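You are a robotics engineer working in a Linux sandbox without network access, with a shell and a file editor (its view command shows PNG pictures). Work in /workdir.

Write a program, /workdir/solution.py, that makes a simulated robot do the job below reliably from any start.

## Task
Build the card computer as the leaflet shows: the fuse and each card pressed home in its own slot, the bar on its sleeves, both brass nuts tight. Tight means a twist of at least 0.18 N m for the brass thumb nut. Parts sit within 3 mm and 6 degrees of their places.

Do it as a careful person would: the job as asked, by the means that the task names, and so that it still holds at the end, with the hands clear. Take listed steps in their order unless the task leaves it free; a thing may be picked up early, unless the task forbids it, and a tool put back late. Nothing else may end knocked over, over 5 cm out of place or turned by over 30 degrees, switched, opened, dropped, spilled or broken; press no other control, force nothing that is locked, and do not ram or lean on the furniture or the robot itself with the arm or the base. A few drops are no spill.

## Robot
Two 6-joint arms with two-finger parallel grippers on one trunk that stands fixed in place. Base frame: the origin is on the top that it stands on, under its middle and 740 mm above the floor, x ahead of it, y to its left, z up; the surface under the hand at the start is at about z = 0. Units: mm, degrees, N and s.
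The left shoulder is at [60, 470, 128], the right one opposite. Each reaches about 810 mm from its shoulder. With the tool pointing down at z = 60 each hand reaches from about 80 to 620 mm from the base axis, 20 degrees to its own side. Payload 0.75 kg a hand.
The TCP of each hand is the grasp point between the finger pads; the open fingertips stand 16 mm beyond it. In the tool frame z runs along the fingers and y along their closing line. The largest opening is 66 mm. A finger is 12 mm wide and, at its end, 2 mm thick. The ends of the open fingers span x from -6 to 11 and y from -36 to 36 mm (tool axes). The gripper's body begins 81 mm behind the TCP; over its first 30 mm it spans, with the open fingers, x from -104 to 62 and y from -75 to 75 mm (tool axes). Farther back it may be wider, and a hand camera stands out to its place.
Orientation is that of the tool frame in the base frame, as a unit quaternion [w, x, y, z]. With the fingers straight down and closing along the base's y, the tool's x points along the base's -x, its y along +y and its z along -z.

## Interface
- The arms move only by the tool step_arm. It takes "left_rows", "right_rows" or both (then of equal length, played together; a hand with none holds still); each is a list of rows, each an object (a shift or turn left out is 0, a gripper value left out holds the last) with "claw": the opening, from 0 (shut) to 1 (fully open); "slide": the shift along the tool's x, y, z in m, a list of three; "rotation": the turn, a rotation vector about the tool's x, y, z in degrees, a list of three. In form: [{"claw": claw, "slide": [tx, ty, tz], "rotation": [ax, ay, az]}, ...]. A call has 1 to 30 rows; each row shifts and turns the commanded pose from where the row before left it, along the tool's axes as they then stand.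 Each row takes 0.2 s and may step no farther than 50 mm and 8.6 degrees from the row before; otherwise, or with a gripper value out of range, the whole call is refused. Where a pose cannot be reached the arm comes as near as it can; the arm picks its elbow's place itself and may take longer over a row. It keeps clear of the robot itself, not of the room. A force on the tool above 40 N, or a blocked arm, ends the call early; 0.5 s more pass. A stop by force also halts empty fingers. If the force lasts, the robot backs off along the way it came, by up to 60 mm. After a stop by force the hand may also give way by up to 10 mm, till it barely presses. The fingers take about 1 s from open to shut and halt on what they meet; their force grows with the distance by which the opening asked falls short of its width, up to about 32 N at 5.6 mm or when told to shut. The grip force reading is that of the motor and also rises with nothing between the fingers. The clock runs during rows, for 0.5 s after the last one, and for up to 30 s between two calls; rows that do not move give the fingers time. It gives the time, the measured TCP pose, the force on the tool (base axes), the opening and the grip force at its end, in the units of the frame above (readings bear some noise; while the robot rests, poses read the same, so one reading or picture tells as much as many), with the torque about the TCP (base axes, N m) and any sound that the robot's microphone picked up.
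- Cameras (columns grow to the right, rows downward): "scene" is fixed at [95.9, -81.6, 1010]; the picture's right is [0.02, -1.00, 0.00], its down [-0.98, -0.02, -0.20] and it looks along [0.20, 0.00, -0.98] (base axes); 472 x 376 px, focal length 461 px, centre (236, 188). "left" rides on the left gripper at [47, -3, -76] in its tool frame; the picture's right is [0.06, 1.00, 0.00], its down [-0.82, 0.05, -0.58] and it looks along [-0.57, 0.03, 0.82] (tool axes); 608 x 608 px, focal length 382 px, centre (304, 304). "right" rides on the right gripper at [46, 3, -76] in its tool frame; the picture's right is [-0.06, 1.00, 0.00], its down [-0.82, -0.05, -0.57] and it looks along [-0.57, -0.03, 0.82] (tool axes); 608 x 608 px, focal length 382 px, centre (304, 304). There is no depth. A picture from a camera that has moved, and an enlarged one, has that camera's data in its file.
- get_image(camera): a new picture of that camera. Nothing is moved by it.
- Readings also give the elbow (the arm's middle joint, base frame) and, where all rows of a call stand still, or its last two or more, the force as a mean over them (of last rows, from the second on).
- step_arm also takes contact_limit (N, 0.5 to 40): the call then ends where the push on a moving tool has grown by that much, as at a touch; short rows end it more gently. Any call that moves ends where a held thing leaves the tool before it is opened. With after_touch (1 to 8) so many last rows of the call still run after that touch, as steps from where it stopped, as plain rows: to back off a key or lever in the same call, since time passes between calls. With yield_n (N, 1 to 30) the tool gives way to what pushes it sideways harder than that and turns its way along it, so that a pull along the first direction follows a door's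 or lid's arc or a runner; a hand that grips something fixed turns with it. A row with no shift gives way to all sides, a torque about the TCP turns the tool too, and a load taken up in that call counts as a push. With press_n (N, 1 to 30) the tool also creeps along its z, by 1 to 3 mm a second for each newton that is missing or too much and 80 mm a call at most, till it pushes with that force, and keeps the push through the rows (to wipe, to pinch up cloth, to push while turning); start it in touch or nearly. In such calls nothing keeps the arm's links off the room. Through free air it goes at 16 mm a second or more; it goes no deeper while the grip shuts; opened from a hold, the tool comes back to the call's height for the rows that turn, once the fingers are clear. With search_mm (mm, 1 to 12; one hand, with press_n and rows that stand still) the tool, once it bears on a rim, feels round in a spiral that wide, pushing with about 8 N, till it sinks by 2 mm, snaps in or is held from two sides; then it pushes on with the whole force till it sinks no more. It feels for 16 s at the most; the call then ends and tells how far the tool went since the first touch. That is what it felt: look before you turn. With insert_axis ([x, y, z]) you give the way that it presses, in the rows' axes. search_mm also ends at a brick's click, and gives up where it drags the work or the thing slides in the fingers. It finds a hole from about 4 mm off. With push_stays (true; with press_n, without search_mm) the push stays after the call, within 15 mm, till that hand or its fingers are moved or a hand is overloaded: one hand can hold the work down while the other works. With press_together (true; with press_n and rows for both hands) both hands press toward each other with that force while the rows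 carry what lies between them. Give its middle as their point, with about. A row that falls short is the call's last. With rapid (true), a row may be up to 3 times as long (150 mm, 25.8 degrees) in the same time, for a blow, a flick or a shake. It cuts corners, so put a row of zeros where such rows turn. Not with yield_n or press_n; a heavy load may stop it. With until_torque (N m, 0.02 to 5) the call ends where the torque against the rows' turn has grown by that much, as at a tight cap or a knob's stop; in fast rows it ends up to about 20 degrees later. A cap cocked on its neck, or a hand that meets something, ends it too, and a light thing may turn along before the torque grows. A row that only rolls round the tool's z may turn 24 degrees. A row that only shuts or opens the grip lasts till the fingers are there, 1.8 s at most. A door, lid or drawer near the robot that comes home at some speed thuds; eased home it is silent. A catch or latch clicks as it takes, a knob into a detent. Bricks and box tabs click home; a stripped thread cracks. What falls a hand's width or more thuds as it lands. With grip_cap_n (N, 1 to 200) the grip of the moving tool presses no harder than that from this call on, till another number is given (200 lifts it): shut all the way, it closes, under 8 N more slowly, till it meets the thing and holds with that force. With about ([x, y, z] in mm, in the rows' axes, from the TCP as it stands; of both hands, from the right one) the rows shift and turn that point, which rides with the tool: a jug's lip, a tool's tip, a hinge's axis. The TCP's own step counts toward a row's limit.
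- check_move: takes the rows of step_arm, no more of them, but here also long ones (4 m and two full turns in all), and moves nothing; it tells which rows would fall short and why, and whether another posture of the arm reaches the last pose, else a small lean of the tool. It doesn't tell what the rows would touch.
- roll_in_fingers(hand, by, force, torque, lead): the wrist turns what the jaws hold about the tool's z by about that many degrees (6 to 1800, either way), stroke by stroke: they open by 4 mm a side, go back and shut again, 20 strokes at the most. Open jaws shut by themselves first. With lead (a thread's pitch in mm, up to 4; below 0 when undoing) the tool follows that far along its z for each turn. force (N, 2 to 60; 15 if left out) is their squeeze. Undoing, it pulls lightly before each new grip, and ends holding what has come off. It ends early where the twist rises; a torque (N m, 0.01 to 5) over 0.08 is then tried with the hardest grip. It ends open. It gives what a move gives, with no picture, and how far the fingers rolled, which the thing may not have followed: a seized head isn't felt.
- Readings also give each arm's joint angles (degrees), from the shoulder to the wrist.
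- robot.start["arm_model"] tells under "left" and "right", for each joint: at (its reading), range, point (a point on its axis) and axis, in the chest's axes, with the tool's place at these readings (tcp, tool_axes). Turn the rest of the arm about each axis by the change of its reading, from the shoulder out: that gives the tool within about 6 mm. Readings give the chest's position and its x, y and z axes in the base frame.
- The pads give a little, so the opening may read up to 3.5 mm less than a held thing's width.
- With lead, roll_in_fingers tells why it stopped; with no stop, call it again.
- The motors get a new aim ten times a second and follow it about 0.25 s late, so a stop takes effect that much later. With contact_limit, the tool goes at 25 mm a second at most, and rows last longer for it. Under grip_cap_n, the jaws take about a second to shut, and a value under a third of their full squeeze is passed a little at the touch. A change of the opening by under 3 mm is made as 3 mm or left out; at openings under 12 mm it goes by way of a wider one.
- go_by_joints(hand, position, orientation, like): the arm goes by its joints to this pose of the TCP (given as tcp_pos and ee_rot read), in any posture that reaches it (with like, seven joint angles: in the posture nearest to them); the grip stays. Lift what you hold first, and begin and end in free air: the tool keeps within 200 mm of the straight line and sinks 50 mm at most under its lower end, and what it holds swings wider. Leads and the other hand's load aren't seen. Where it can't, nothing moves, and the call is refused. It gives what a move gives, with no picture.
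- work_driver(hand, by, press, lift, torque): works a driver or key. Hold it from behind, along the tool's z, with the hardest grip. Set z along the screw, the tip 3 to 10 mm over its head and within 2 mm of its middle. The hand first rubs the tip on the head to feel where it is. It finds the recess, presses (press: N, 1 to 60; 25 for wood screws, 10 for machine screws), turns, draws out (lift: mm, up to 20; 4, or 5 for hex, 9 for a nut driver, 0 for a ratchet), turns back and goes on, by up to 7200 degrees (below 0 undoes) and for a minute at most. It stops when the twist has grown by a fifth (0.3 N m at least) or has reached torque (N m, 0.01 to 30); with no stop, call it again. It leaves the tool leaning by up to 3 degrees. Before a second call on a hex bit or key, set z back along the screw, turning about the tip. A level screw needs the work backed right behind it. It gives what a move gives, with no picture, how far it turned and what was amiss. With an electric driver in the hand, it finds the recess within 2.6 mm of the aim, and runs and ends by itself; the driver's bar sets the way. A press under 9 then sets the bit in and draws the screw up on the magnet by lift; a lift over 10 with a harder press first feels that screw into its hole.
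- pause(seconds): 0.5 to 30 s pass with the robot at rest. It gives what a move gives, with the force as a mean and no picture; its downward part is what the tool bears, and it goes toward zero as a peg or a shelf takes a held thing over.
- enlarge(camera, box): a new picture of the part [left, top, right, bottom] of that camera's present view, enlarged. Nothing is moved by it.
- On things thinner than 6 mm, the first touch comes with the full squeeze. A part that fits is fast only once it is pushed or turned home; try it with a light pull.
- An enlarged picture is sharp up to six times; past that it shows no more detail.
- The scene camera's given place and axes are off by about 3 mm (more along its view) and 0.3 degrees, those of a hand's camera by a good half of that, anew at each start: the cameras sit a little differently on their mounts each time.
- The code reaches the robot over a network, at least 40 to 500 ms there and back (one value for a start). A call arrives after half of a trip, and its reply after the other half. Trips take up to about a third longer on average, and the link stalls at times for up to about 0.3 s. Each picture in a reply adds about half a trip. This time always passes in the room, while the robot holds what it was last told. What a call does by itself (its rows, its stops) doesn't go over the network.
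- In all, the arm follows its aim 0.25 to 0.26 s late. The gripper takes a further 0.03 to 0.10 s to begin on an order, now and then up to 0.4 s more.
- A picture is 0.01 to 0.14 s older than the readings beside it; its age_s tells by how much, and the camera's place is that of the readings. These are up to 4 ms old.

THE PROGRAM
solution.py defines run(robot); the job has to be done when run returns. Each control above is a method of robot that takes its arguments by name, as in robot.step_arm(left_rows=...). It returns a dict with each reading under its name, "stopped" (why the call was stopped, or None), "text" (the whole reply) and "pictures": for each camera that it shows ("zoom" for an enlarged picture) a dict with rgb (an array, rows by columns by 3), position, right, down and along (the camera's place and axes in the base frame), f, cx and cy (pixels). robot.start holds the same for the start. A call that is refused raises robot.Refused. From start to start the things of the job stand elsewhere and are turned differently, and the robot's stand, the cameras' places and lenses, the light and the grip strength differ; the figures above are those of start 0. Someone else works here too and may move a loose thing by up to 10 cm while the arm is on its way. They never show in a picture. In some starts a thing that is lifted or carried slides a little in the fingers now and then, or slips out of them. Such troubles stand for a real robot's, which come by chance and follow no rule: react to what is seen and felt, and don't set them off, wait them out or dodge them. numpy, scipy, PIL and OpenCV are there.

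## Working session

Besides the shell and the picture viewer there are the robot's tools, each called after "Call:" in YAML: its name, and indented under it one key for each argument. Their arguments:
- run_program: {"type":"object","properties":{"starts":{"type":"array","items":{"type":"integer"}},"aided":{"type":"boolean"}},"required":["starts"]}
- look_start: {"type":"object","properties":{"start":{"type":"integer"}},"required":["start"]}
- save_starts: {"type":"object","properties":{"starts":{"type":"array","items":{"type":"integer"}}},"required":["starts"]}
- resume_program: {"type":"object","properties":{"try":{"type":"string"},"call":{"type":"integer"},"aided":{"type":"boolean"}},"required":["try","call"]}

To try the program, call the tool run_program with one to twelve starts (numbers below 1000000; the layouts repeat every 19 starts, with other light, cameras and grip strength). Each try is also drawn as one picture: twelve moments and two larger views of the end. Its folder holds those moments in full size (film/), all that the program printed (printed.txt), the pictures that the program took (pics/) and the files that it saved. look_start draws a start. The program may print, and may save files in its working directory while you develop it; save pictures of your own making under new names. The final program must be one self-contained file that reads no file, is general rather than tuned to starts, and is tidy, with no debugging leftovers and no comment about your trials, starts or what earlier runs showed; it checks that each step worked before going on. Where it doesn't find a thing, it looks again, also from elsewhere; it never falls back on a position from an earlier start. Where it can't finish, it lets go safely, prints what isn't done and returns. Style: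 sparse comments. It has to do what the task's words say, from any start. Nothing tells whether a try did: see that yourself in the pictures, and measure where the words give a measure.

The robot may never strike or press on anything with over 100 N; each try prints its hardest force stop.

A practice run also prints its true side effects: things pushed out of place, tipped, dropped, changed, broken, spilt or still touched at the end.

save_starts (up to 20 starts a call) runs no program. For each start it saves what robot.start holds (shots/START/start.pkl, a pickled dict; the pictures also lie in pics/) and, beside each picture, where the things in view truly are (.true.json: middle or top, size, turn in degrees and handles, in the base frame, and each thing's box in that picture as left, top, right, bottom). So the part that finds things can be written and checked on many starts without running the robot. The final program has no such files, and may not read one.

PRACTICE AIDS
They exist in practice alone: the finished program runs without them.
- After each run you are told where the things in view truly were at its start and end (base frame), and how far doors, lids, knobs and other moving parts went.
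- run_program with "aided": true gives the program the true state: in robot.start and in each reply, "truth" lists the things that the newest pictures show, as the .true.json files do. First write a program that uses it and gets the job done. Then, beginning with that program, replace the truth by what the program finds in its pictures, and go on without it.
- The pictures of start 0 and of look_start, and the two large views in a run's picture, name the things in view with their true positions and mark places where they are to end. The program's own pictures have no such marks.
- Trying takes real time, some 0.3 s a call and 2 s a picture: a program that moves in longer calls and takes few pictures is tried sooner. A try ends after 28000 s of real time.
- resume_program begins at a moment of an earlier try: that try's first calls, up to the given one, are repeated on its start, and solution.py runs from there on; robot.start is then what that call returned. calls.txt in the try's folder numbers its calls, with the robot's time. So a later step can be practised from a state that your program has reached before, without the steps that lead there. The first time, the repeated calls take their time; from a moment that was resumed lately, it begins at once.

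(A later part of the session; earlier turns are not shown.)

```bash
cd /workdir; cat src/e_bench.py; cat dev/trace.py dev/full.py dev/build.sh dev/lg.sh dev/last.sh dev/sub.py
```

```text
# ---------------------------------------------------------------- what is on the bench

CELL, CORNER, CELLS = 2.0, -600.0, 650


def cells_of(points):
    return np.clip(np.round((points[..., :2] - CORNER) / CELL).astype(int), 0, CELLS - 1)


def disc(radius):
    return cv2.getStructuringElement(cv2.MORPH_ELLIPSE, (2 * int(radius / CELL) + 1,) * 2)


def height_map(scene):
    heights = np.zeros((CELLS, CELLS), np.float32)
    tops = [apply(pose, piece.points) for shape, pose in scene for piece in shape.pieces]
    for points in sorted(tops, key=lambda p: p[:, 2].max()):
        cv2.fillConvexPoly(heights, cv2.convexHull(cells_of(points)[:, ::-1].astype(np.int32)), float(points[:, 2].max()))
    return heights


@functools.lru_cache(None)
def hand_points(width):
    pieces = hand_pieces(width)
    return [np.vstack([p.surface(spacing) for p in group]) for group, spacing in ((pieces[:2], 3), (pieces[2:4], 5), (pieces[4:], 8))]


class Terrain:
    """A height map, grown by several margins."""

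    MARGINS = ((0, 2, 4), (2, 4, 10), (4, 10, 20))

    def __init__(self, heights):
        self.grown = {m: cv2.dilate(heights - 2 * (heights < 10), disc(m)) for m in (0, 2, 4, 10, 20)}

    def depth(self, points, margin):
        """How far the lowest of the points lies under the grown surface."""
        i, j = cells_of(points).T
        return (self.grown[margin][i, j] - points[:, 2]).max()

    def crowding(self, tool, width):
        """A cost for how near the hand comes to things; infinite if it touches."""
        groups = [apply(tool, points) for points in hand_points(round(width))]
        for margins, cost in zip(self.MARGINS, (np.inf, 8.0, 2.0)):
            if any(self.depth(g, m) + k * m > 0 for g, m, k in zip(groups, margins, (0, 0.7, 0.7))):
                return cost
        return 0.0


class Bench:
    def __init__(self):
        self.board = Shape(board_pieces())
        self.parts = [Card(name) for name in ("video", "sound", "serial", "processor", "memory", "program")]
        self.parts += [Fuse(), Sleeve(ROD_X), Sleeve(-ROD_X), Bar(), Nut(ROD_X), Nut(-ROD_X)]
        self.ground = np.zeros((CELLS, CELLS), np.float32)

    def scene(self, without=None):
        return [(self.board, np.eye(4))] + [(p.shape, p.pose) for p in self.parts if p.pose is not None and p is not without]

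    def terrain(self, without=None, later=False):
        """What stands about now and, if asked, what will by the time that the part left out is fitted."""
        coming = [(p.shape, p.goal) for p in self.parts[:self.parts.index(without)]] if later else []
        return Terrain(np.maximum(self.ground, height_map(self.scene(without) + coming)))

    def chart(self, views, trunk):
        """Bounds the heights of unknown things: they rise from wherever the bare bench was never seen."""
        axis = CORNER + CELL * np.arange(CELLS)
        grid = np.stack(np.meshgrid(axis, axis, 0.0, indexing="ij"), -1)[:, :, 0]
        bare, low = np.zeros((2, CELLS, CELLS), np.uint8)
        for view in views:
            pixels, depth = view.project(grid)
            seen = (pixels > 2).all(2) & (pixels < view.size - 3).all(2) & (norm(grid - view.pose[:3, 3], axis=2) < 2 * view.pose[2, 3])
            bare |= seen & (view.sample(view.mask("bench"), pixels) > 0)
            low |= seen & (view.sample(cv2.morphologyEx(view.mask("pink"), cv2.MORPH_OPEN, np.ones((5, 5))), pixels) > 0)
        standing = [(p.shape, p.pose) for p in self.parts if p.pose is not None and p.place()[2] > 32]
        lying = [thing for thing in self.scene() if all(thing[0] is not shape for shape, _ in standing)]
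        bare = cv2.morphologyEx(bare, cv2.MORPH_OPEN, disc(4)) | (cv2.dilate(height_map(lying), disc(6)) > 0)
        low = (low & (cv2.dilate(height_map(self.scene()[1:]), disc(50)) > 0)) | (cv2.dilate(height_map(standing), disc(14)) > 0)
        covered = cv2.morphologyEx(1 - bare, cv2.MORPH_OPEN, disc(2))
        unknown = cv2.morphologyEx(covered & (1 - low), cv2.MORPH_OPEN, disc(6))
        small = unknown & (1 - cv2.morphologyEx(unknown, cv2.MORPH_OPEN, disc(66)))
        edge, inside = (CELL * cv2.distanceTransform(m, cv2.DIST_L2, 5) for m in (covered, unknown))
        self.ground = np.maximum.reduce([np.minimum(4 * edge, 37), np.minimum(6 * inside, 100) * small, np.minimum(2.2 * inside, 270)])
        self.ground[norm(grid[..., :2] - trunk[:2], axis=2) < 35] = 900

    def refit(self, part, guess, views, reach=7.0):
        pivot = guess @ frame(*part.centre)
        return fit_model(part.shape, guess, views, self.scene(part), part.spread, pivot, reach)

    def confirm(self, part, view):
        """Finds the part at or near its known place in a close view. Returns whether it did."""
        best = self.refit(part, part.pose, [view], 10)
        if best.score < 0.85:
            shifts = [(x, y, 0) for x in (-10, 0, 10) for y in (-10, 0, 10) if x or y]
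            best = max([best] + [self.refit(part, moved(part.pose, shift), [view], 8) for shift in shifts], key=lambda fit: fit.score)
        if best.score > part.least:
            part.pose = best.pose
        return best.score > part.least or self.search(part, [view], part.place(), 130)

    def find_parts(self, views):
        """Finds every part that is not yet fitted: in its place, where its colour shows, or else where it last was."""
        last = {part: (part.pose, part.pose is not None and part.entered()) for part in self.parts if not part.done}
        for part in last:
            part.pose = None
        for part, (pose, entered) in last.items():
            if not (entered and self.recall(part, pose, views, part.play)) and not self.search(part, views) and pose is not None:
                self.recall(part, pose, views, part.spread)

    def recall(self, part, pose, views, spread):
        """Finds the part near this pose. Returns whether it did."""
        fits = [fit_model(part.shape, pose, [view], self.scene(part), spread, pose @ frame(*part.centre), 7)
                for view in views if view.shows(apply(pose, [part.centre])).any()]
        best = max(fits + [Fit(None)], key=lambda fit: fit.score)
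        if best.score > part.least:
            part.pose = best.pose
        return best.score > part.least

    def search(self, part, views, around=None, radius=np.inf):
        """Finds the part in any of the views. Returns whether it did."""
        others = [p.place() for p in self.parts if p.name == part.name and p is not part and p.pose is not None]
        guesses = []
        for view in views:
            for match, pose in part_guesses(part, view, self.scene(part)):
                place = apply(pose, part.centre)
                sight = view.pose[:3, 3] - place
                if (sight[2] > 0.5 * norm(sight) and all(norm(place - other) > 23 for other in others)
                        and (around is None or norm(place - around) < radius)):
                    guesses.append((match - norm(sight) / 2000, pose, view))
        best, found = 0.0, None
        for match, pose, view in sorted(guesses, key=lambda g: -g[0])[:10]:
            fit = self.refit(part, pose, [view])
            if fit.score > part.least and match * fit.score ** 2 > best:
                best, found = match * fit.score ** 2, fit.pose
        if found is not None:
            part.pose = found
        return found is not None


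import pickle,os,time,traceback
np.set_printoptions(precision=1,suppress=True,linewidth=200)
_L=open('log.txt','w'); _N={'calls':0,'t':0,'im':0}
def vec(T): return gap(np.eye(4),T)
def log(*a): print('[%d %.0fs]'%(_N['calls'],_N['t']),*[('%.2f'%x if isinstance(x,(float,np.floating)) else x) for x in a],file=_L,flush=True)
def overlay(view,shape,T,scene):
    im=np.ascontiguousarray((255*(view.rgb[:,:,::-1]/255)**.8).astype(np.uint8))
    e,_,P,ac,st=expected_edges(view,shape,T,list(scene))
    if len(e):
        fo,s=edge_candidates(view,P,ac,st,1.2); px,d=view.project(P); good=((abs(fo)<np.maximum(.45*view.f/d,1.3)[:,None])&(s>.15)).any(1)
        for q,a,g in zip(px,ac,good):
            t=a[::-1]*[1,-1]*1.2; cv2.line(im,tuple(np.round((q-t)*16).astype(int)),tuple(np.round((q+t)*16).astype(int)),(0,255,255) if g else (255,0,255),1,cv2.LINE_AA,4)
    return im
_call=Link.call
def _c(self,control,**k):
    r=_call(self,control,**k); _N['calls']+=1; _N['t']=r.get('time',_N['t'])
    if r.get('stopped'): log('   STOP',r['stopped'][:130])
    snd=[l for l in r.get('text','').split('\n') if any(w in l.lower() for w in('sound','click','thud','crack','felt','rolled','sank','short'))]
    if snd: log('   TEXT',' | '.join(snd)[:400])
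    return r
Link.call=_c
_fit=fit_model; _N['quiet']=0
def _keep(n,f,shape,guess,views,scene,spread,pivot,reach):
    if views: cv2.imwrite(n+'.jpg',np.hstack([overlay(v,shape,f.pose,scene) for v in views]))
    pickle.dump(([(cv2.imencode('.png',v.rgb)[1],v.f,v.centre,v.pose,v.blinds) for v in views],shape,guess,scene,spread,pivot,reach,f.pose),open(n+'.pkl','wb'))
def fit_model(shape,guess,views,scene,spread,pivot=None,reach=6.0):
    f=_fit(shape,guess,views,scene,spread,pivot,reach); args=(shape,guess,views,scene,spread,pivot,reach)
    if 0<len(shape.pieces)<12 and len(shape.edges)>6:
        if not _N.get('best') or f.score>_N['best'][0].score: _N['best']=(f,args)
        if not _N['quiet']:
            _N['im']+=1; n='f%03d'%_N['im']; log('  fit',n,f.score,f.count,len(views),'at',vec(f.pose)); _keep(n,f,*args)
    return f
def _wrap(cls,name,pre=None,post=None,quiet=False):
    g=getattr(cls,name,None)
    if g is None: return
    def w(self,*a,**k):
        if pre: pre(self,*a,**k)
        _N['quiet']+=quiet
        try: r=g(self,*a,**k)
        except Trouble as e:
            if not getattr(e,'seen',0):
                log('TROUBLE in',name,e); e.seen=1
                if name=='inspect' and _N.get('best'): log('   best x%d'%_N['calls'],_N['best'][0].score); _keep('x%d'%_N['calls'],_N['best'][0],*_N['best'][1])
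            raise
        finally: _N['quiet']-=quiet
        if post: post(self,r,*a,**k)
        return r
    setattr(cls,name,w)
def _miss(s,target,*a,**k):
    tip=frame(*np.mean(np.reshape(k.get('tips',a[2] if len(a)>2 else (0,0,0)),(-1,3)),0)); return gap(s.tool()@tip,target@tip)
def _c0(s,*a,**k): _N['c0']=_N['calls']; _N['F']=[]
_wrap(Arm,'settle',_c0,lambda s,r,*a,**k:log('  settle',r,_N['calls']-_N['c0'],_miss(s,*a,**k)))
_wrap(Arm,'lower',_c0,lambda s,r,*a,**k:log('  lower',_N['calls']-_N['c0'],_miss(s,*a,**k),'left %.1f'%r,'F',' '.join('%.0f/%.0f'%f for f in _N['F'][-30:])))
_wrap(Arm,'claw',None,lambda s,r,o,**k:log('  claw',o,s.width(),s.value('finger_force')) if o<1 else 0)
_wrap(Arm,'locate',lambda s,v,*a:_N.__setitem__('b',v.pose),lambda s,r,v,*a:0 if _N['quiet'] or r and norm(vec(v.pose@inv(_N['b'])))<1.5 else log('  locate',s.side,r,vec(v.pose@inv(_N['b']))))
_wrap(Bench,'confirm',lambda s,p,*a:_N.__setitem__('p',p.pose),lambda s,r,p,v:(log('  confirm',r,'moved',gap(_N['p'],p.pose),'at',vec(p.pose)),cv2.imwrite('c%03d.jpg'%_N['calls'],overlay(v,p.shape,p.pose,s.scene(p)))),True)
def _insp(s,r,arm,p,*a):
    _N['im']+=1; n='f%03d'%_N['im']; f,args=_N['best']; log('  inspect',n,f.score,f.count,len(args[2]),'held moved',vec(p.held@inv(_N['h'])@frame(z=11))-[0,0,11,0,0,0],'at',vec(p.pose)); _keep(n,f,*args)
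def _insp0(s,arm,p,*a): _N['h']=p.held; _N['best']=None
_wrap(Job,'inspect',_insp0,_insp,True)
_wrap(Bench,'search',None,lambda s,r,p,*a,**k:log('  search',p.name,r,vec(p.pose) if r else ''),True)
_wrap(Job,'survey',lambda s:log('SURVEY'),lambda s,r:log('  found',*[p.name[:3]+str(None if p.pose is None else p.place().round().astype(int)) for p in s.bench.parts if not p.done]),True)
_wrap(Job,'choose',None,lambda s,r,p,*a,**k:log(' plan',p.name,r.cost,r.arm.side,r.final,'pick',r.arm.posture(p.pose@r.grip.pose),'lean %.0f'%(180-lean(p.pose@r.grip.pose)),'put',r.arm.posture(r.goal@r.grip.pose),'lean %.0f'%(180-lean(r.goal@r.grip.pose)),'' if r.final else vec(r.goal)))
_wrap(Job,'travel',None,lambda s,r,a,T,*b:log('  travel miss',gap(a.tool(),T)[:3]) if norm(gap(a.tool(),T)[:3])>9 else 0)
_wrap(Job,'watch',None,lambda s,r,a,p,*b:log('  watch',r,s.other(a).tool()[:3,3]))
_wrap(Job,'fetch',lambda s,p,*a,**k:log('FETCH',p.name))
_wrap(Job,'insert',lambda s,a,p,*b,**k:log('INSERT',p.name))
_wrap(Job,'press',lambda s,p,*b,**k:log('PRESS',p.name))
_wrap(Job,'free_roll',None,lambda s,r,*a:log('  free roll',r))
_wrap(Job,'let_go',lambda s,p:log('LET GO',p.name,p.in_hand()))
_wrap(Job,'set_down',lambda s,p,T:log('SET DOWN',p.name,vec(T)))
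_wrap(Job,'is_home',None,lambda s,r,a,p:log('  home',r,'%.1f'%p.height()))
_wrap(Job,'screw',lambda s,*a:log('SCREW'))
_wrap(Job,'install')
_wrap(Job,'move_aside')
_J=open('joints.txt','w')
def _rec(s,r,*a,**k):
    _N.setdefault('F',[]).append((s.tool()[2,3],s.value('wrist_force')[2]))
    qa,qr=s.solve(s.aim),s.solve(s.reading())
    if qa is not None and qr is not None: print(_N['calls'],int(s.side=='left'),int(bool(r)),*np.r_[qa,qr,s.value('wrist_force'),s.value('wrist_torque'),vec(s.tool())[:3]].round(3),file=_J,flush=True)
_wrap(Arm,'play',None,_rec)
def _l0(s,*a,**k): _N['l0']=s.tool(); _N['c0']=_N['calls']
_wrap(Arm,'lift',_l0,lambda s,r,*a,**k:log('  lift',_N['calls']-_N['c0'],gap(_N['l0'],s.tool())))
_wrap(Arm,'roll',None,lambda s,r,to,*a,**k:log('  roll %.0f>%.1f'%(to,s.joints()[5]),vec(s.tool())[:3],'F',s.force(),'T %.2f'%s.value('wrist_torque')[2],s.width()))
def renew(job):
    old=job.bench.parts; job.bench.parts=Bench().parts; job.bench.board=Bench().board
    for p,o in zip(job.bench.parts,old): p.pose=o.pose; p.done=getattr(o,'done',False); p.held=o.held; p.plan=getattr(o,'plan',None); p.moves=o.moves
    job.surveys=getattr(job,'surveys',1)
    for a in job.arms: a.anchor=None; a.settled,a.slack,a.lag=getattr(a,'settled',np.zeros(6)),getattr(a,'slack',np.zeros(6)),getattr(a,'lag',np.zeros(6))
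def snap(job,name):
    r=job.link.robot; job.link.robot=None; pickle.dump((job,dict(calls=_N['calls'])),open(f'job_{name}.pkl','wb')); job.link.robot=r; log('SNAP',name)
def unsnap(robot,path):
    job,n=pickle.load(open('/workdir/runs/'+path,'rb')); job.link.robot=robot; renew(job); job.link.state.update({k:v for k,v in robot.start.items() if k!='pictures'}); _N['calls']=n['calls']; return job
import sys,types
_M=types.ModuleType(__name__); _M.__dict__.update(globals())
_dump=pickle.dump; _load=pickle.load
class _P:
    @staticmethod
    def dump(o,f): sys.modules[__name__]=_M; _dump(o,f)
    @staticmethod
    def load(f): sys.modules[__name__]=_M; return _load(f)
pickle=_P
_run=run
_wrap(Job,'persist',lambda s,f,p:snap(s,'%s%d'%('m' if f==s.move_aside else 'i',s.bench.parts.index(p))))
def run(robot):
  try: _run(robot)
  except Exception: log(traceback.format_exc()[-900:])
  log('END')
#!/bin/bash
# build.sh [extra files] : concatenates src/*.py (minus z_*) and extras into solution.py
cd /workdir; cat src/*.py "$@" > solution.py; python3 -m py_compile solution.py
#!/bin/bash
# lg.sh run pattern before after [max] [width]: log lines round the first matches
grep -v '  search' /workdir/runs/$1/log.txt | sed 's/  */ /g; s/\[ /[/g' | grep -m${5:-1} -B${3:-5} -A${4:-3} -E "$2" | cut -c1-${6:-170}
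#!/bin/bash
# last.sh [from-line] : log of the newest run
cat $(ls -dt /workdir/runs/* | head -1)/log.txt | grep -v '  search' | tail -n +${1:-1} | cut -c1-${2:-260} | sed 's/  */ /g'
def sub(path,a,b,n=1):
    s=open(path).read(); assert s.count(a)>=1,(path,a)
    if n==1: assert s.count(a)==1,(path,a,s.count(a))
    open(path,'w').write(s.replace(a,b))
def cut(path,a,b,new):
    """replaces from marker a up to marker b (None = end)"""
    s=open(path).read(); i=s.index(a); j=len(s) if b is None else s.index(b,i)
    open(path,'w').write(s[:i]+new+s[j:])
G,P,V,A,B,J,T=['/workdir/'+p for p in('src/a_geom.py','src/b_parts.py','src/c_vision.py','src/d_arm.py','src/e_bench.py','src/f_job.py','dev/trace.py')]
```

```bash
cd /workdir; cat src/f_job.py
```

```text
# ---------------------------------------------------------------- the job

# Hand poses in the robot's base frame: x, y, z, yaw, tilt.
PARKING = {"left": (190, 400, 290, -50, 0), "right": (190, -430, 290, 50, 0)}
SURVEY = {"left": [(210, 30, 270, -40, 0), (290, 130, 270, -75, 0), (170, 160, 270, -70, -8), (170, 300, 270, -45, -8),
                   (330, 400, 270, -75, -5)],
          "right": [(130, -230, 270, 10, -5), (130, -200, 270, 80, 0), (270, -130, 270, 45, 0), (320, -290, 270, 80, 5),
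                    (290, -430, 270, 70, -8), (140, -400, 270, 45, -8)]}
VARIATIONS = [(0, 0, 0), (30, -25, 20), (-15, 30, -20), (45, 10, -10)]

Plan = collections.namedtuple("Plan", "cost arm grip start goal final", defaults=[True])


def eased(count):
    s = np.arange(1, count + 1) / count
    return s * s * (3 - 2 * s)


class Job:
    def __init__(self, robot):
        self.link = Link(robot)
        self.arms = [Arm(self.link, side) for side in ("right", "left")]
        self.bench = Bench()
        self.surveys = 0

    def other(self, arm):
        return self.arms[arm is self.arms[0]]

    # ------------------------------------------------------------ getting about

    def sweep(self, arm, *postures, pace=28.0):
        """Moves through the postures, joint by joint."""
        path, q = [], arm.solve(arm.aim)
        q = arm.joints() if q is None else q
        for end in map(arm.command, postures):
            length = norm(arm.chain(end)[0][:3, 3] - arm.chain(q)[0][:3, 3])
            count = int(1.5 * max(length / pace, np.abs(end - q).max() / 6)) + 1
            path += [q + (end - q) * s for s in eased(count)]
            q = end
        arm.swing(path)

    def travel(self, arm, target, load=None):
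        """Goes up, across and down to the target, as low as leaves room under the hand and its load."""
        terrain, start, routes = self.bench.terrain(load), arm.tool(), []
        points = hand_points(round(arm.width())) + ([apply(load.held, load.surface)] if load else [])
        for level in np.arange(0, 260, 20) + max(start[2, 3], target[2, 3]):
            corners = [raised(T, level - T[2, 3]) for T in (start, target)]
            corners = [next((q for dz in range(0, 200, 20) if (q := arm.posture(raised(T, -dz))) is not None and q[2] > 22), None)
                       for T in corners]
            if corners[0] is None or corners[1] is None:
                continue
            path = [arm.predict(corners[0] + (corners[1] - corners[0]) * s) for s in np.linspace(0, 1, 30)]
            direct = norm(gap(start, target)) < 25
            depth = max(terrain.depth(apply(T, group), 4 if direct else 20) for T in path for group in points) + (0 if direct else 15)
            routes.append((max(depth, 0), level, corners))
            if depth <= 0:
                break
        end = arm.posture(target)
        if end is None or not routes or min(routes)[0] > 12:
            raise Trouble(f"no clear way for the {arm.side} arm")
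        level, corners = min(routes)[1:]
        rise = arm.predict(corners[0])[2, 3] - start[2, 3]
        if rise > 5:
            arm.shift([0, 0, rise], 20)
        self.sweep(arm, corners[1], end)
        arm.parked = False

    def park(self, arm):
        if not arm.parked:
            x, y, z, yaw, tilt = PARKING[arm.side]
            self.travel(arm, arm.base(arm.errors) @ hand_pose((x, y, z), yaw, tilt))
            arm.parked = True

    # ------------------------------------------------------------ looking

    def look(self, arm, at=None, span=240.0):
        """A view from the hand's camera, enlarged round a point if one is given, and located by the board if it shows."""
        window = None
        if at is not None:
            whole = arm.view(self.link.start_pictures[arm.side])
            if not whole.located:
                whole = self.look(arm)
            pixel, depth = whole.project(at)
            half = float(np.clip(whole.f * span / depth / 2, 51, 300))
            corner = np.clip(pixel - half, 0, whole.size - 2 * half)
            window = [int(v) for v in np.r_[corner, corner + 2 * half]]
        view = arm.view(self.link.picture(arm.side, window))
        other = self.other(arm)
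        view.blinds.append((Shape(hand_pieces(other.width())), inv(view.pose) @ other.tool()))
        if not view.located:
            arm.locate(view, self.bench.board, self.bench.scene()[1:])
        return view

    def tour(self, arm, variation):
        """Pictures from above the hand's half of the bench, each with its readings."""
        shots, (dx, dy, turn) = [], VARIATIONS[variation % len(VARIATIONS)]
        poses = [(x + dx, y + dy, z, yaw + turn, tilt) for x, y, z, yaw, tilt in SURVEY[arm.side]]
        for x, y, z, yaw, tilt in poses + [PARKING[arm.side]]:
            self.sweep(arm, arm.solve(hand_pose((x, y, z), yaw, tilt)), pace=38)
            shots.append((self.link.picture(arm.side), dict(self.link.state)))
        arm.parked = True
        return shots

    def orient(self, arm):
        """Tours till the camera has shown its fingers and the board. Returns the pictures."""
        shots = []
        for variation in range(len(VARIATIONS)):
            shots += self.tour(arm, variation)
            arm.gains = white_balance([picture for picture, _ in shots])
            if (any(arm.find_fingers(picture) for picture, _ in shots)
                    and any(arm.find_board(picture, self.bench.board) for picture in self.replay(shots))):
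                return shots
        raise Trouble(f"the {arm.side} camera doesn't show the computer")

    def survey(self):
        """Finds the parts that are not yet fitted and the things that stand in the way."""
        views = []
        for arm in self.arms:
            if self.surveys:
                self.park(arm)
                arm.claw(66)
            else:
                x, y, z, yaw, tilt = PARKING[arm.side]
                self.sweep(arm, arm.solve(hand_pose((x, y, z), yaw, tilt)))
        for arm in self.arms:
            shots = self.tour(arm, self.surveys) if self.surveys else self.orient(arm)
            for picture in self.replay(shots):
                arm.locate(arm.view(picture), self.bench.board, self.bench.scene()[1:])
            arm.anchor = None
            views += [arm.view(picture) for picture in self.replay(shots)]
        self.surveys += 1
        self.bench.find_parts(views)
        self.bench.chart(views, self.arms[0].base(self.arms[0].errors)[:3, 3])

    def replay(self, shots):
        """Yields earlier pictures, each with the readings put back to what they were then."""
        now = self.link.state
        try:
            for picture, self.link.state in shots:
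                yield picture
        finally:
            self.link.state = now

    def watch(self, arm, part):
        """Brings the other hand's camera to where it has a clear sight of the part."""
        watcher, terrain, spots = self.other(arm), self.bench.terrain(), []
        if isinstance(part, Bar):
            part.focus = 0.85 * np.array(part.tips[np.argmax(apply(inv(arm.tool()) @ part.pose, part.tips)[:, 0])])
        point = apply(raised(part.pose, -25), part.focus)
        side = 1 if watcher.side == "left" else -1
        hand = np.vstack([apply(arm.tool(), g[::8]) for g in hand_points(round(arm.width()))]
                         + [np.linspace(*apply(arm.base(arm.errors), arm.chain(arm.joints())[1][[2, 4]]), 12)])
        hiding = self.bench.scene(part) + [(Shape(hand_pieces(arm.width())), arm.tool())]
        marks = part.surface[norm(part.surface - part.focus, axis=1) < 70]
        marks = apply(part.pose, marks[::len(marks) // 40 + 1])
        for bearing, distance, height in itertools.product(range(60, 151, 15), (210, 260, 320), (110, 160)):
            offset = apply(frame(rz=side * bearing), [distance, 0, height])
            pose = hand_pose(point + offset, side * bearing + 180, np.degrees(np.arctan2(distance + 20, height + 40)) - 32)
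            cost = watcher.strain(pose) + abs(bearing - 120) / 60 + distance / 100 - 1.5 * abs(unit(offset) @ arm.tool()[:3, 1])
            if cost < np.inf:
                own = np.vstack([apply(pose, g[::8]) for g in hand_points(66)])
                if terrain.depth(own, 20) < -20 and norm(own[:, None] - hand, axis=2).min() > 70:
                    eye = (pose @ watcher.mount)[:3, 3]
                    hidden = np.min([shape.cast(T, eye, unit(marks - eye))[0] for shape, T in hiding], 0) < norm(marks - eye, axis=1) - 3
                    spots.append((cost + 6 * hidden.mean(), pose))
        if spots:
            self.travel(watcher, min(spots, key=lambda s: s[0])[1])
        return bool(spots)

    def sight(self, arm, part):
        """Views of the part from the working hand and, if it is watching, from the other."""
        watcher = self.other(arm)
        views = [] if watcher.parked else [self.look(watcher, apply(part.pose, part.focus), part.span)]
        return [self.look(arm)] + [view for view in views if view.located]

    # ------------------------------------------------------------ choosing a grip

    def effort(self, arm, pose, width, rise, terrain):
        cost = np.inf if pose[2, 2] > -0.4 else arm.strain(pose)
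        if cost < np.inf:
            cost += terrain.crowding(pose, width)
        return cost + arm.strain(raised(pose, rise)) if cost < np.inf else cost

    def plans(self, part, starts, goals):
        """The ways to take the part from one of the starts to one of the goals, the cheapest first."""
        terrain, known, ways, plans = self.bench.terrain(part, later=len(starts) > 1), {}, [], []

        def effort(arm, pose, width, rise):
            key = arm.side, width, rise, (pose.round(1) + 0.0).tobytes()
            if key not in known:
                known[key] = self.effort(arm, pose, width, rise, terrain)
            return known[key]

        for arm, grip in itertools.product(self.arms, part.grips):
            if len(starts) > 1 or effort(arm, starts[0] @ grip.pose, grip.opening, part.pull + 25) < np.inf:
                ways += [(grip.cost + effort(arm, goal @ grip.pose, grip.width + 8, part.entry + 30), arm, grip, goal) for goal in goals]
        ways = sorted((way for way in ways if way[0] < np.inf), key=lambda way: way[0])
        if len(starts) > 1:
            ways = list({(way[2].pose.round(1)[2, 2], way[0].round(1)): way for way in ways}.values())[:10]
        for (cost, arm, grip, goal), start in itertools.product(ways, starts):
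            plans.append(Plan(cost + effort(arm, start @ grip.pose, grip.opening, part.pull + 25), arm, grip, start, goal))
        return sorted((plan for plan in plans if plan.cost < np.inf), key=lambda plan: plan.cost)

    def choose(self, part, aside=False):
        """A plan that takes the part to its place or else, as a first step, to a free spot from where one does."""
        goals = [part.goal @ twin for twin in part.twins]
        direct = [] if aside else self.plans(part, [part.pose], goals)[:1]
        if part.awkward < np.inf and not (direct and (direct[0].cost < part.awkward or part.moves > 1)):
            terrain, base = self.bench.terrain(part), self.arms[0].base(self.arms[0].errors)
            spots = [apply(base, (x, y, 0)) * [1, 1, 0] for x in range(110, 440, 45) for y in range(-380, 260, 45)]
            spots = [spot for spot in spots if terrain.depth(spot + [[15, 15, 0], [15, -15, 0], [-15, 15, 0], [-15, -15, 0]], 20) <= 0]
            onward = self.plans(part, [frame(*spot) @ resting for spot in spots for resting in part.restings[0]], goals)
            tried = set()
            for later in onward:
                if len(tried) > 60 or (direct and later.cost > direct[0].cost - 6):
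                    break
                if id(later.start) not in tried:
                    tried.add(id(later.start))
                    for first in self.plans(part, [part.pose], [later.start @ twin for twin in part.twins])[:1]:
                        if not direct or first.cost < direct[0].cost - 4:
                            return first._replace(final=False)
        if not direct:
            raise Trouble(f"the {part.name} is out of reach")
        return direct[0]

    def assign(self, part):
        """Of two like parts, takes the one for this place that suits both places best."""
        for other in self.bench.parts:
            if other.name == part.name and other is not part and not other.done and other.pose is not None:
                costs = []
                for _ in range(2):
                    best = [self.plans(p, [p.pose], [p.goal @ twin for twin in p.twins])[:1] for p in (part, other)]
                    costs.append(sum(plan[0].cost if plan else 40 for plan in best))
                    part.pose, other.pose = other.pose, part.pose
                if costs[1] < costs[0]:
                    part.pose, other.pose = other.pose, part.pose

    # ------------------------------------------------------------ picking up

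    def recheck(self, arm, part):
        """Looks at the part from close by. Returns how far it is from where it was taken to be."""
        expected, place = part.pose, part.place()
        if not self.bench.confirm(part, self.look(arm)) or norm(part.place() - place) > 25:
            raise Trouble(f"the {part.name} is not where it was")
        return norm(gap(expected, part.pose))

    def grasp(self, part, plan):
        """Shuts the fingers on the part. Returns whether they hold it."""
        arm, grip = plan.arm, plan.grip
        self.park(self.other(arm))
        if arm.width() < 60:
            arm.claw(66)
        self.travel(arm, raised(part.pose @ grip.pose @ frame(z=-15), 30))
        if self.recheck(arm, part) > 16:
            return False
        arm.settle(raised(part.pose @ grip.pose, 24), (1.5, 6, 1.2), 3)
        if self.recheck(arm, part) > 3:
            arm.settle(raised(part.pose @ grip.pose, 24), (1.5, 6, 1.2), 3)
        arm.claw(grip.opening)
        if arm.lower(part.pose @ grip.pose) < 3:
            arm.claw(0)
            if -4 < arm.width() - grip.width < 2:
                part.held = inv(arm.tool()) @ part.pose
                part.held[1, 3] = inv(grip.pose)[1, 3]
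                return True
        arm.claw(grip.opening)
        arm.lift(35)
        return False

    def fetch(self, part, aside=False):
        """Picks the part up. Returns the plan that goes with the grip."""
        for _ in range(4):
            part.plan = plan = self.choose(part, aside)
            if self.grasp(part, plan):
                part.plan = plan._replace(start=part.pose)
                plan.arm.lift(part.entry + 12 if part.entered() else part.pull)
                if not part.in_hand():
                    raise Trouble(f"the {part.name} slipped out")
                return plan
        raise Trouble(f"the {part.name} could not be picked up")

    # ------------------------------------------------------------ fitting

    def inspect(self, arm, part, doubt=1.0):
        """Measures how the part sits in the fingers, where it may have slid or swung."""
        part.pose = arm.tool() @ part.held
        views, pads, best = self.sight(arm, part), arm.tool() @ frame(z=11), Fit(None)
        for swing, slide in [(0, 0), (0, 0), (-12, 0), (12, 0), (0, 9), (-25, 0), (25, 0)]:
            guess = raised(pads @ frame(ry=swing) @ frame(z=-11) @ part.held, -slide)
            spread = [2.5 * doubt, 0.4, 2.5 * doubt, 1.5 * doubt, 3.5 * doubt, 1]
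            fit = fit_model(part.shape, guess, views, self.bench.scene(part), spread, pads, 10 * doubt)
            best, doubt = max(best, fit, key=lambda f: f.score), 1.0
            if best.score > part.least:
                break
        if best.score < part.least - 0.12:
            raise Trouble(f"the {part.name} doesn't show in the hand")
        part.pose, part.held = best.pose, inv(arm.tool()) @ best.pose

    def insert(self, arm, part, goal):
        """Brings the held part over its place and leads it in as far as a light push takes it."""
        self.travel(arm, raised(goal, part.entry + 30) @ inv(part.held), part)
        part.pose = arm.tool() @ part.held
        self.watch(arm, part)
        ready = raised(goal, part.entry + 11)
        for attempt in range(8):
            self.inspect(arm, part)
            for _ in range(3):
                arm.settle(ready @ inv(part.held), (1.0, 4, 0.8), 5, apply(part.held, part.tips))
                self.inspect(arm, part, 0.4)
                if near(part.pose, ready, part.tips, (1.6, 6, 1.2)):
                    break
            left = arm.lower(goal @ inv(part.held), part.feel + attempt, 0, apply(part.held, part.tips), part.entry)
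            if left < part.catch:
                return
            arm.lift(part.entry + 16 - left)
        raise Trouble(f"the {part.name} doesn't go in")

    def release(self, part):
        arm = part.plan.arm
        part.pose, part.held = arm.tool() @ part.held, None
        arm.claw(part.plan.grip.width + 10)
        arm.lift(30, 10)

    def set_down(self, part, pose):
        arm = part.plan.arm
        self.travel(arm, raised(pose, part.pull + 10) @ inv(part.held), part)
        with contextlib.suppress(Trouble):
            self.inspect(arm, part)
        target = pose @ inv(part.held)
        arm.settle(raised(target, part.pull - 3), (2, 6, 2), 3)
        arm.lower(raised(target, -4), limit=6)
        self.release(part)
        part.pose, part.moves = pose, part.moves + 1

    def is_home(self, arm, part):
        """Whether the pictures show the part down in its place."""
        views = self.sight(arm, part)
        for chosen in [views] + [[view] for view in views[::-1]]:
            fit = fit_model(part.shape, part.pose, chosen, self.bench.scene(part), part.play, part.pose @ frame(*part.tip), 9)
            if fit.score > part.least - 0.1:
                part.pose = fit.pose
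                return part.height() < part.home
        raise Trouble(f"the {part.name} doesn't show in its place")

    def press(self, part):
        """Pushes the part home with the fingertips. Returns the arm that did."""
        terrain = self.bench.terrain(part)
        cost, arm, way = min(((way.cost + self.effort(arm, part.pose @ way.pose, 0, 30, terrain), arm, way)
                              for arm in self.arms for way in part.presses), key=lambda option: option[0])
        if cost == np.inf:
            raise Trouble(f"the {part.name} is out of reach")
        if norm(self.other(arm).tool()[:3, 3] - part.place()) < 150:
            self.park(self.other(arm))
        self.travel(arm, raised(part.pose @ way.pose, 30))
        arm.claw(0)
        self.look(arm)
        arm.settle(raised(part.pose @ way.pose, 9), (1.0, 4, 1.5), 5)
        arm.lower(raised(part.pose @ way.pose, 1))
        arm.lower(raised(part.pose, -part.height()) @ way.pose, limit=36, firm=28)
        arm.lift(30, 10)
        arm.claw(40)
        return arm

    def free_roll(self, arm, part, point):
        """The span of the last joint, round the angle that it has, over which the hand clears everything."""
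        terrain, now = self.bench.terrain(part), arm.joints()[5]
        pose, ends = hand_pose(point, heading(arm.tool()) + 180), []
        for way in (-10, 10):
            end = now
            while abs(end + way) < 170 and terrain.crowding(pose @ frame(rz=end + way - now), 40) < np.inf:
                end += way
            ends.append(np.clip(end, -160, 160))
        return ends

    def screw(self, arm, part):
        """Turns the nut down in strokes until it is tight. A twist counts only with the fingertips clear of the bar."""
        point = part.goal[:3, 3] + 22.5 * UP
        first, last = self.free_roll(arm, part, point)
        arm.shift([0, 0, -3])
        for _ in range(int(6000 / max(last - first, 90))):
            if arm.width() < 30 and arm.twist(last) and arm.tool()[2, 3] > point[2] - 5:
                return
            arm.claw(66)
            if arm.tool()[2, 3] < point[2]:
                arm.shift([0, 0, 8])
            arm.roll(first, 22)
            if arm.settle(hand_pose(point, heading(arm.tool()) + 180), (1.8, 2.2, 1.5), 6):
                arm.claw(0)
                if not part.in_hand():
                    raise Trouble("the fingers lost the nut")
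        raise Trouble("the nut doesn't come tight")

    def carry(self, part):
        """Takes the part to its place and lets go of it there. Returns the arm that did."""
        if isinstance(part, Nut) and part.entered():
            plan = part.plan = self.choose(part)
            if not self.grasp(part, plan):
                raise Trouble("the nut could not be gripped")
        else:
            self.assign(part)
            while not (plan := self.fetch(part)).final:
                self.set_down(part, plan.goal)
            self.insert(plan.arm, part, plan.goal)
        if part.presses:
            plan.arm.lower(plan.goal @ inv(part.held), 32, 24, apply(part.held, part.tips))
        if isinstance(part, Nut):
            self.screw(plan.arm, part)
        self.release(part)
        part.pose = plan.goal
        return plan.arm

    def install(self, part):
        if part.entered() and part.presses:
            arm = self.press(part)
        elif part.entered() and part.height() < part.home and not isinstance(part, Nut):
            return
        else:
            arm = self.carry(part)
        for _ in range(3 * bool(part.presses)):
            if self.is_home(arm, part):
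                return
            arm = self.press(part)
        if not self.is_home(arm, part):
            raise Trouble(f"the {part.name} doesn't go home")

    # ------------------------------------------------------------ the whole job

    def move_aside(self, part):
        self.set_down(part, self.fetch(part, aside=True).goal)

    def let_go(self, part):
        """Leaves a held part where it is safe, in its place or where it was taken from, and frees the hands."""
        if part.in_hand():
            part.pose = part.plan.arm.tool() @ part.held
            if part.entered() and part.height() < part.catch:
                self.release(part)
            else:
                part.plan.arm.lift(part.entry + 12)
                self.set_down(part, part.plan.start)
        part.held = None
        for arm in self.arms:
            if not arm.parked:
                arm.claw(min(arm.width() + 10, 66))
                arm.lift(30, 10)

    def persist(self, step, part):
        """Does a step with the part. After any trouble it lets go, looks round anew and starts over."""
        for attempt in range(6):
            try:
                if attempt or part.pose is None:
                    self.let_go(part)
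                    self.survey()
                if part.pose is None:
                    raise Trouble(f"the {part.name} cannot be found")
                return step(part)
            except Trouble as trouble:
                print(f"Trouble: {trouble}.")
        raise Trouble(f"the {part.name} was given up")

    def build(self):
        self.survey()
        for part in self.bench.parts:
            if part.awkward < np.inf and part.pose is not None and all(abs(part.place()[:2]) < (128, 68)):
                self.persist(self.move_aside, part)     # the cards would shut it in
        for part in self.bench.parts:
            self.persist(self.install, part)
            part.done = True

    def withdraw(self):
        for part in self.bench.parts:
            if part.held is not None:
                with contextlib.suppress(Trouble):
                    self.let_go(part)
        for arm in self.arms:
            with contextlib.suppress(Trouble):
                self.park(arm)


def run(robot):
    job = Job(robot)
    try:
        job.build()
    except Trouble as trouble:
        print(f"Stopped: {trouble}.")
    job.withdraw()
    left = [part.name for part in job.bench.parts if not part.done]
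    print("Not done: " + ", ".join(left) + "." if left else "The computer is built.")
```

```bash
cd /workdir; for f in dev/k5.py dev/k6.py dev/k7.py dev/e14.py dev/e15.py dev/lib.py; do echo "## $f"; cat $f; done; ls runs | tail -20; nproc
```

```text
## dev/k5.py
from lib import *
import glob,pickle
st=pickle.load(open('/workdir/shots/2/start.pkl','rb'))
for side,name in ((0,'right'),(1,'left')):
    K=Kinematics(st,name); X=[];Y=[]
    for f in glob.glob('/workdir/runs/0[12]*/joints.txt'):
        try: d=np.loadtxt(f,ndmin=2)
        except: continue
        if d.shape[1]<24 or '_start2/' not in f: continue
        for r in d:
            if r[1]==side and not r[2] and norm(r[15:18])<12: X.append(K.loads(r[9:15])); Y.append(r[3:9]-r[9:15])
    X=np.array(X);Y=np.array(Y); print(name,len(X),'loads zero',K.loads(K.zero).round(3))
    for j in range(6):
        A=np.c_[np.ones(len(X)),X[:,j]] if 0<j<5 else np.ones((len(X),1)); c=np.linalg.lstsq(A,Y[:,j],rcond=None)[0]; res=Y[:,j]-A@c
        print(j,c.round(2),'at zero %.2f'%(c[0]+(c[1]*K.loads(K.zero)[j] if len(c)>1 else 0)),'range',X[:,j].min().round(2),X[:,j].max().round(2),'res pct',np.percentile(res,[5,25,50,75,95]).round(2))
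## dev/k6.py
from lib import *
st=pickle.load(open('/workdir/shots/2/start.pkl','rb'))
for n in('right','left'):
    K=Kinematics(st,n); q=np.array(st[n+'_joint angles'])[K.used]; T=tool_of(st,n); print(K.solve(T)-q, K.limits.T)
## dev/k7.py
from lib import *
X=[];Y=[];S=[]
for f in glob.glob('/workdir/runs/035_start*/joints.txt'):
  s=int(f.split('start')[1].split('/')[0])
  st=pickle.load(open(f'/workdir/shots/{s}/start.pkl','rb')); d=np.loadtxt(f); Ks=[Kinematics(st,n) for n in('right','left')]
  for r in d:
    if not r[2] and abs(r[3:9]-r[9:15]).max()<8 and r[17]>14:
        K=Ks[int(r[1])]; T,P,A=K.chain(r[9:15]); tau=(A*(np.cross(T[:3,3]-P,r[15:18])/1000+r[18:21])).sum(1)
        X.append(-tau); Y.append(r[3:9]-K.command(r[9:15])); S.append(s)
X,Y=np.array(X),np.array(Y); scatter([(f'q{j+1}',X[:,j],Y[:,j]) for j in range(6)],'/tmp/k.png',groups=S)
## dev/e14.py
def run(robot):
  try:
    job=unsnap(robot,'026_start2/job_m.pkl'); P=job.bench.parts; part=P[10]; arm=job.arms[0]
    part.plan=Plan(0,arm,part.grips[0],part.pose,part.goal)
    job.screw(arm,part); snap(job,'t')
    job.release(part); part.pose=part.goal; job.is_home(arm,part); part.done=True
  except Exception: log(traceback.format_exc()[-600:])
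## dev/e15.py
def run(robot):
  try:
    job=unsnap(robot,'026_start2/job_m.pkl'); arm=job.arms[0]
    def show(t): log(t,arm.tool()[:3,3],arm.force(),arm.value('wrist_torque')*10,(arm.solve(arm.aim)-arm.solve(arm.reading()))*10)
    for k in range(3): arm.step([{}]); show('1')
    for k in range(3): r=arm.step([{}]*4); show('4')
    log([k for k in r if 'force' in k or 'mean' in k]); log([l for l in r['text'].split('\n') if 'mean' in l])
    for k in range(5): arm.shift([0,0,-2.5]); show('d1'); log('     ',arm.value('wrist_force')); arm.step([{}]*3); show('  3')
    for k in range(5): r=arm.shift([0,0,2.5],rest=2); show('u2')
  except Exception: log(traceback.format_exc()[-600:])
## dev/lib.py
import glob,pickle,sys,time
for f in sorted(glob.glob('/workdir/src/*.py')): exec(compile(open(f).read(),f,'exec'))
from mos import mosaic
np.set_printoptions(precision=2,suppress=True,linewidth=170)
def cam_of(p):
    T=np.eye(4); T[:3,:3]=Rotation.from_matrix(np.array([p['right'],p['down'],p['along']]).T).as_matrix(); T[:3,3]=p['position']; return T
def tool_of(r,s):
    T=np.eye(4); q=r[s+'_ee_rot']; T[:3,:3]=Rotation.from_quat([q[1],q[2],q[3],q[0]]).as_matrix(); T[:3,3]=r[s+'_tcp_pos']; return T
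def vec(T): return gap(np.eye(4),T)
def logview(p,W=np.eye(4)):
    C=cam_of(p); s=p['cam']
    return View(p,W@C,[(finger_blind(p['r'][s+'_gripper_width']),inv(C)@tool_of(p['r'],s))])
def overlay(view,items,scene=(),gamma=.8,blind=False):
    im=np.ascontiguousarray((255*(view.rgb[:,:,::-1]/255)**gamma).astype(np.uint8))
    if blind:
        g=np.mgrid[0:608:6,0:608:6].reshape(2,-1).T.astype(float); ok=view.shows(view.pose[:3,3]+view.rays(g)*300,-1)
        for u,v in g[~ok].astype(int): im[v,u]=(0,0,255)
    for k,(sh,T) in enumerate(items):
        e,_,P,ac,st=expected_edges(view,sh,T,[i for j,i in enumerate(items) if j!=k]+list(scene))
        if not len(e): continue
        fo,s=edge_candidates(view,P,ac,st,1.2); px,d=view.project(P); good=((abs(fo)<np.maximum(.45*view.f/d,1.3)[:,None])&(s>.15)).any(1)
        for q,a,g in zip(px,ac,good):
            t=a[::-1]*[1,-1]*1.2; cv2.line(im,tuple(np.round((q-t)*16).astype(int)),tuple(np.round((q+t)*16).astype(int)),(0,255,255) if g else (255,0,255),1,cv2.LINE_AA,4)
    return im
class Fake:
    def __init__(s,start): s.start=start
def offline(start,board):
    d=pickle.load(open(f'/workdir/shots/{start}/start.pkl','rb')); link=Link(Fake(d)); arms={s:Arm(link,s) for s in('left','right')}
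    for s,a in arms.items(): a.world=frame(-board[0],-board[1],0); a.find_fingers(d['pictures'][s])
    return link,arms
def load7(i,run='012'):
    out=pickle.load(open(f'/workdir/runs/{run}_start{i}/out.pkl','rb'))
    for s,p,st,aim in out[1:]: p['rgb']=cv2.imdecode(p['rgb'],1)
    return out[0],out[1:]
def views12(i,R={}):
    if not R: R.update(pickle.load(open('/workdir/dev/views12.pkl','rb')))
    return [View(dict(rgb=rgb,f=f,cx=c[0]+.5,cy=c[1]+.5),T,[(finger_blind(66),B)]) for rgb,f,c,T,B,r in R[i]]
import types
_M=types.ModuleType('<run_path>'); _M.__dict__.update(globals()); sys.modules['<run_path>']=_M
def loadfit(path):
    V,shape,guess,scene,spread,pivot,reach,pose=pickle.load(open('/workdir/runs/'+path+'.pkl','rb'))
    return [View(dict(rgb=cv2.imdecode(r,1),f=f,cx=c[0]+.5,cy=c[1]+.5),T,B) for r,f,c,T,B in V],shape,guess,scene,spread,pivot,reach,pose
def scatter(pairs,path,cols=3,size=330,groups=None):
    ims=[]
    for title,x,y in pairs:
        im=np.full((size,size,3),255,np.uint8); lo=np.minimum([x.min(),y.min()],0); hi=np.maximum([x.max(),y.max()],0)
        px=lambda a,b:(int(15+(a-lo[0])/(hi[0]-lo[0])*(size-30)),int(size-15-(b-lo[1])/(hi[1]-lo[1])*(size-30)))
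        cv2.line(im,px(lo[0],0),px(hi[0],0),(150,)*3); cv2.line(im,px(0,lo[1]),px(0,hi[1]),(150,)*3)
        for i,(a,b) in enumerate(zip(x,y)):
            g=0 if groups is None else int(groups[i]); cv2.circle(im,px(a,b),1,((g*83)%220,(g*151)%200,(g*47+60)%230),-1)
        cv2.putText(im,'%s x%.1f..%.1f y%.1f..%.1f'%(title,lo[0],hi[0],lo[1],hi[1]),(2,12),0,.42,(0,0,0)); ims.append(im)
    while len(ims)%cols: ims.append(ims[0]*0+255)
    cv2.imwrite(path,np.vstack([np.hstack(ims[i:i+cols]) for i in range(0,len(ims),cols)]))
class _U(pickle.Unpickler):
    def find_class(s,m,n): return globals()[n] if n in globals() and m!='builtins' and not m.startswith(('numpy','scipy')) else super().find_class(m,n)
def loadjob(path):
    job,n=_U(open('/workdir/runs/'+path,'rb')).load(); old=job.bench.parts; job.bench.parts=Bench().parts
    for p,o in zip(job.bench.parts,old): p.pose,p.done,p.held,p.plan,p.moves=o.pose,o.done,o.held,getattr(o,'plan',None),o.moves
    return job
def loadfit(path):
    V,shape,guess,scene,spread,pivot,reach,pose=_U(open('/workdir/runs/'+path+'.pkl','rb')).load()
    return [View(dict(rgb=cv2.imdecode(r,1),f=f,cx=c[0]+.5,cy=c[1]+.5),T,B) for r,f,c,T,B in V],shape,guess,scene,spread,pivot,reach,pose
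def mapim(job,title=''):
    h=np.maximum(job.bench.ground,height_map(job.bench.scene())); im=cv2.applyColorMap((255*np.sqrt(np.minimum(h,280)/280)).astype(np.uint8),cv2.COLORMAP_JET)
    for a in job.arms:
        i,j=cells_of(a.tool()[:3,3]); cv2.circle(im,(int(j),int(i)),4,(255,255,255),1)
    im=np.ascontiguousarray(im[80:450,70:590][::-1,::-1]); cv2.putText(im,title,(4,16),0,.6,(255,255,255),2); return im
027_start2
028_start2
029_start2
030_start2
031_start2
032_start2
033_start2
034_start2
035_start0
035_start1
035_start11
035_start13
035_start16
035_start18
035_start3
035_start4
035_start5
035_start7
035_start8
035_start9
2
```

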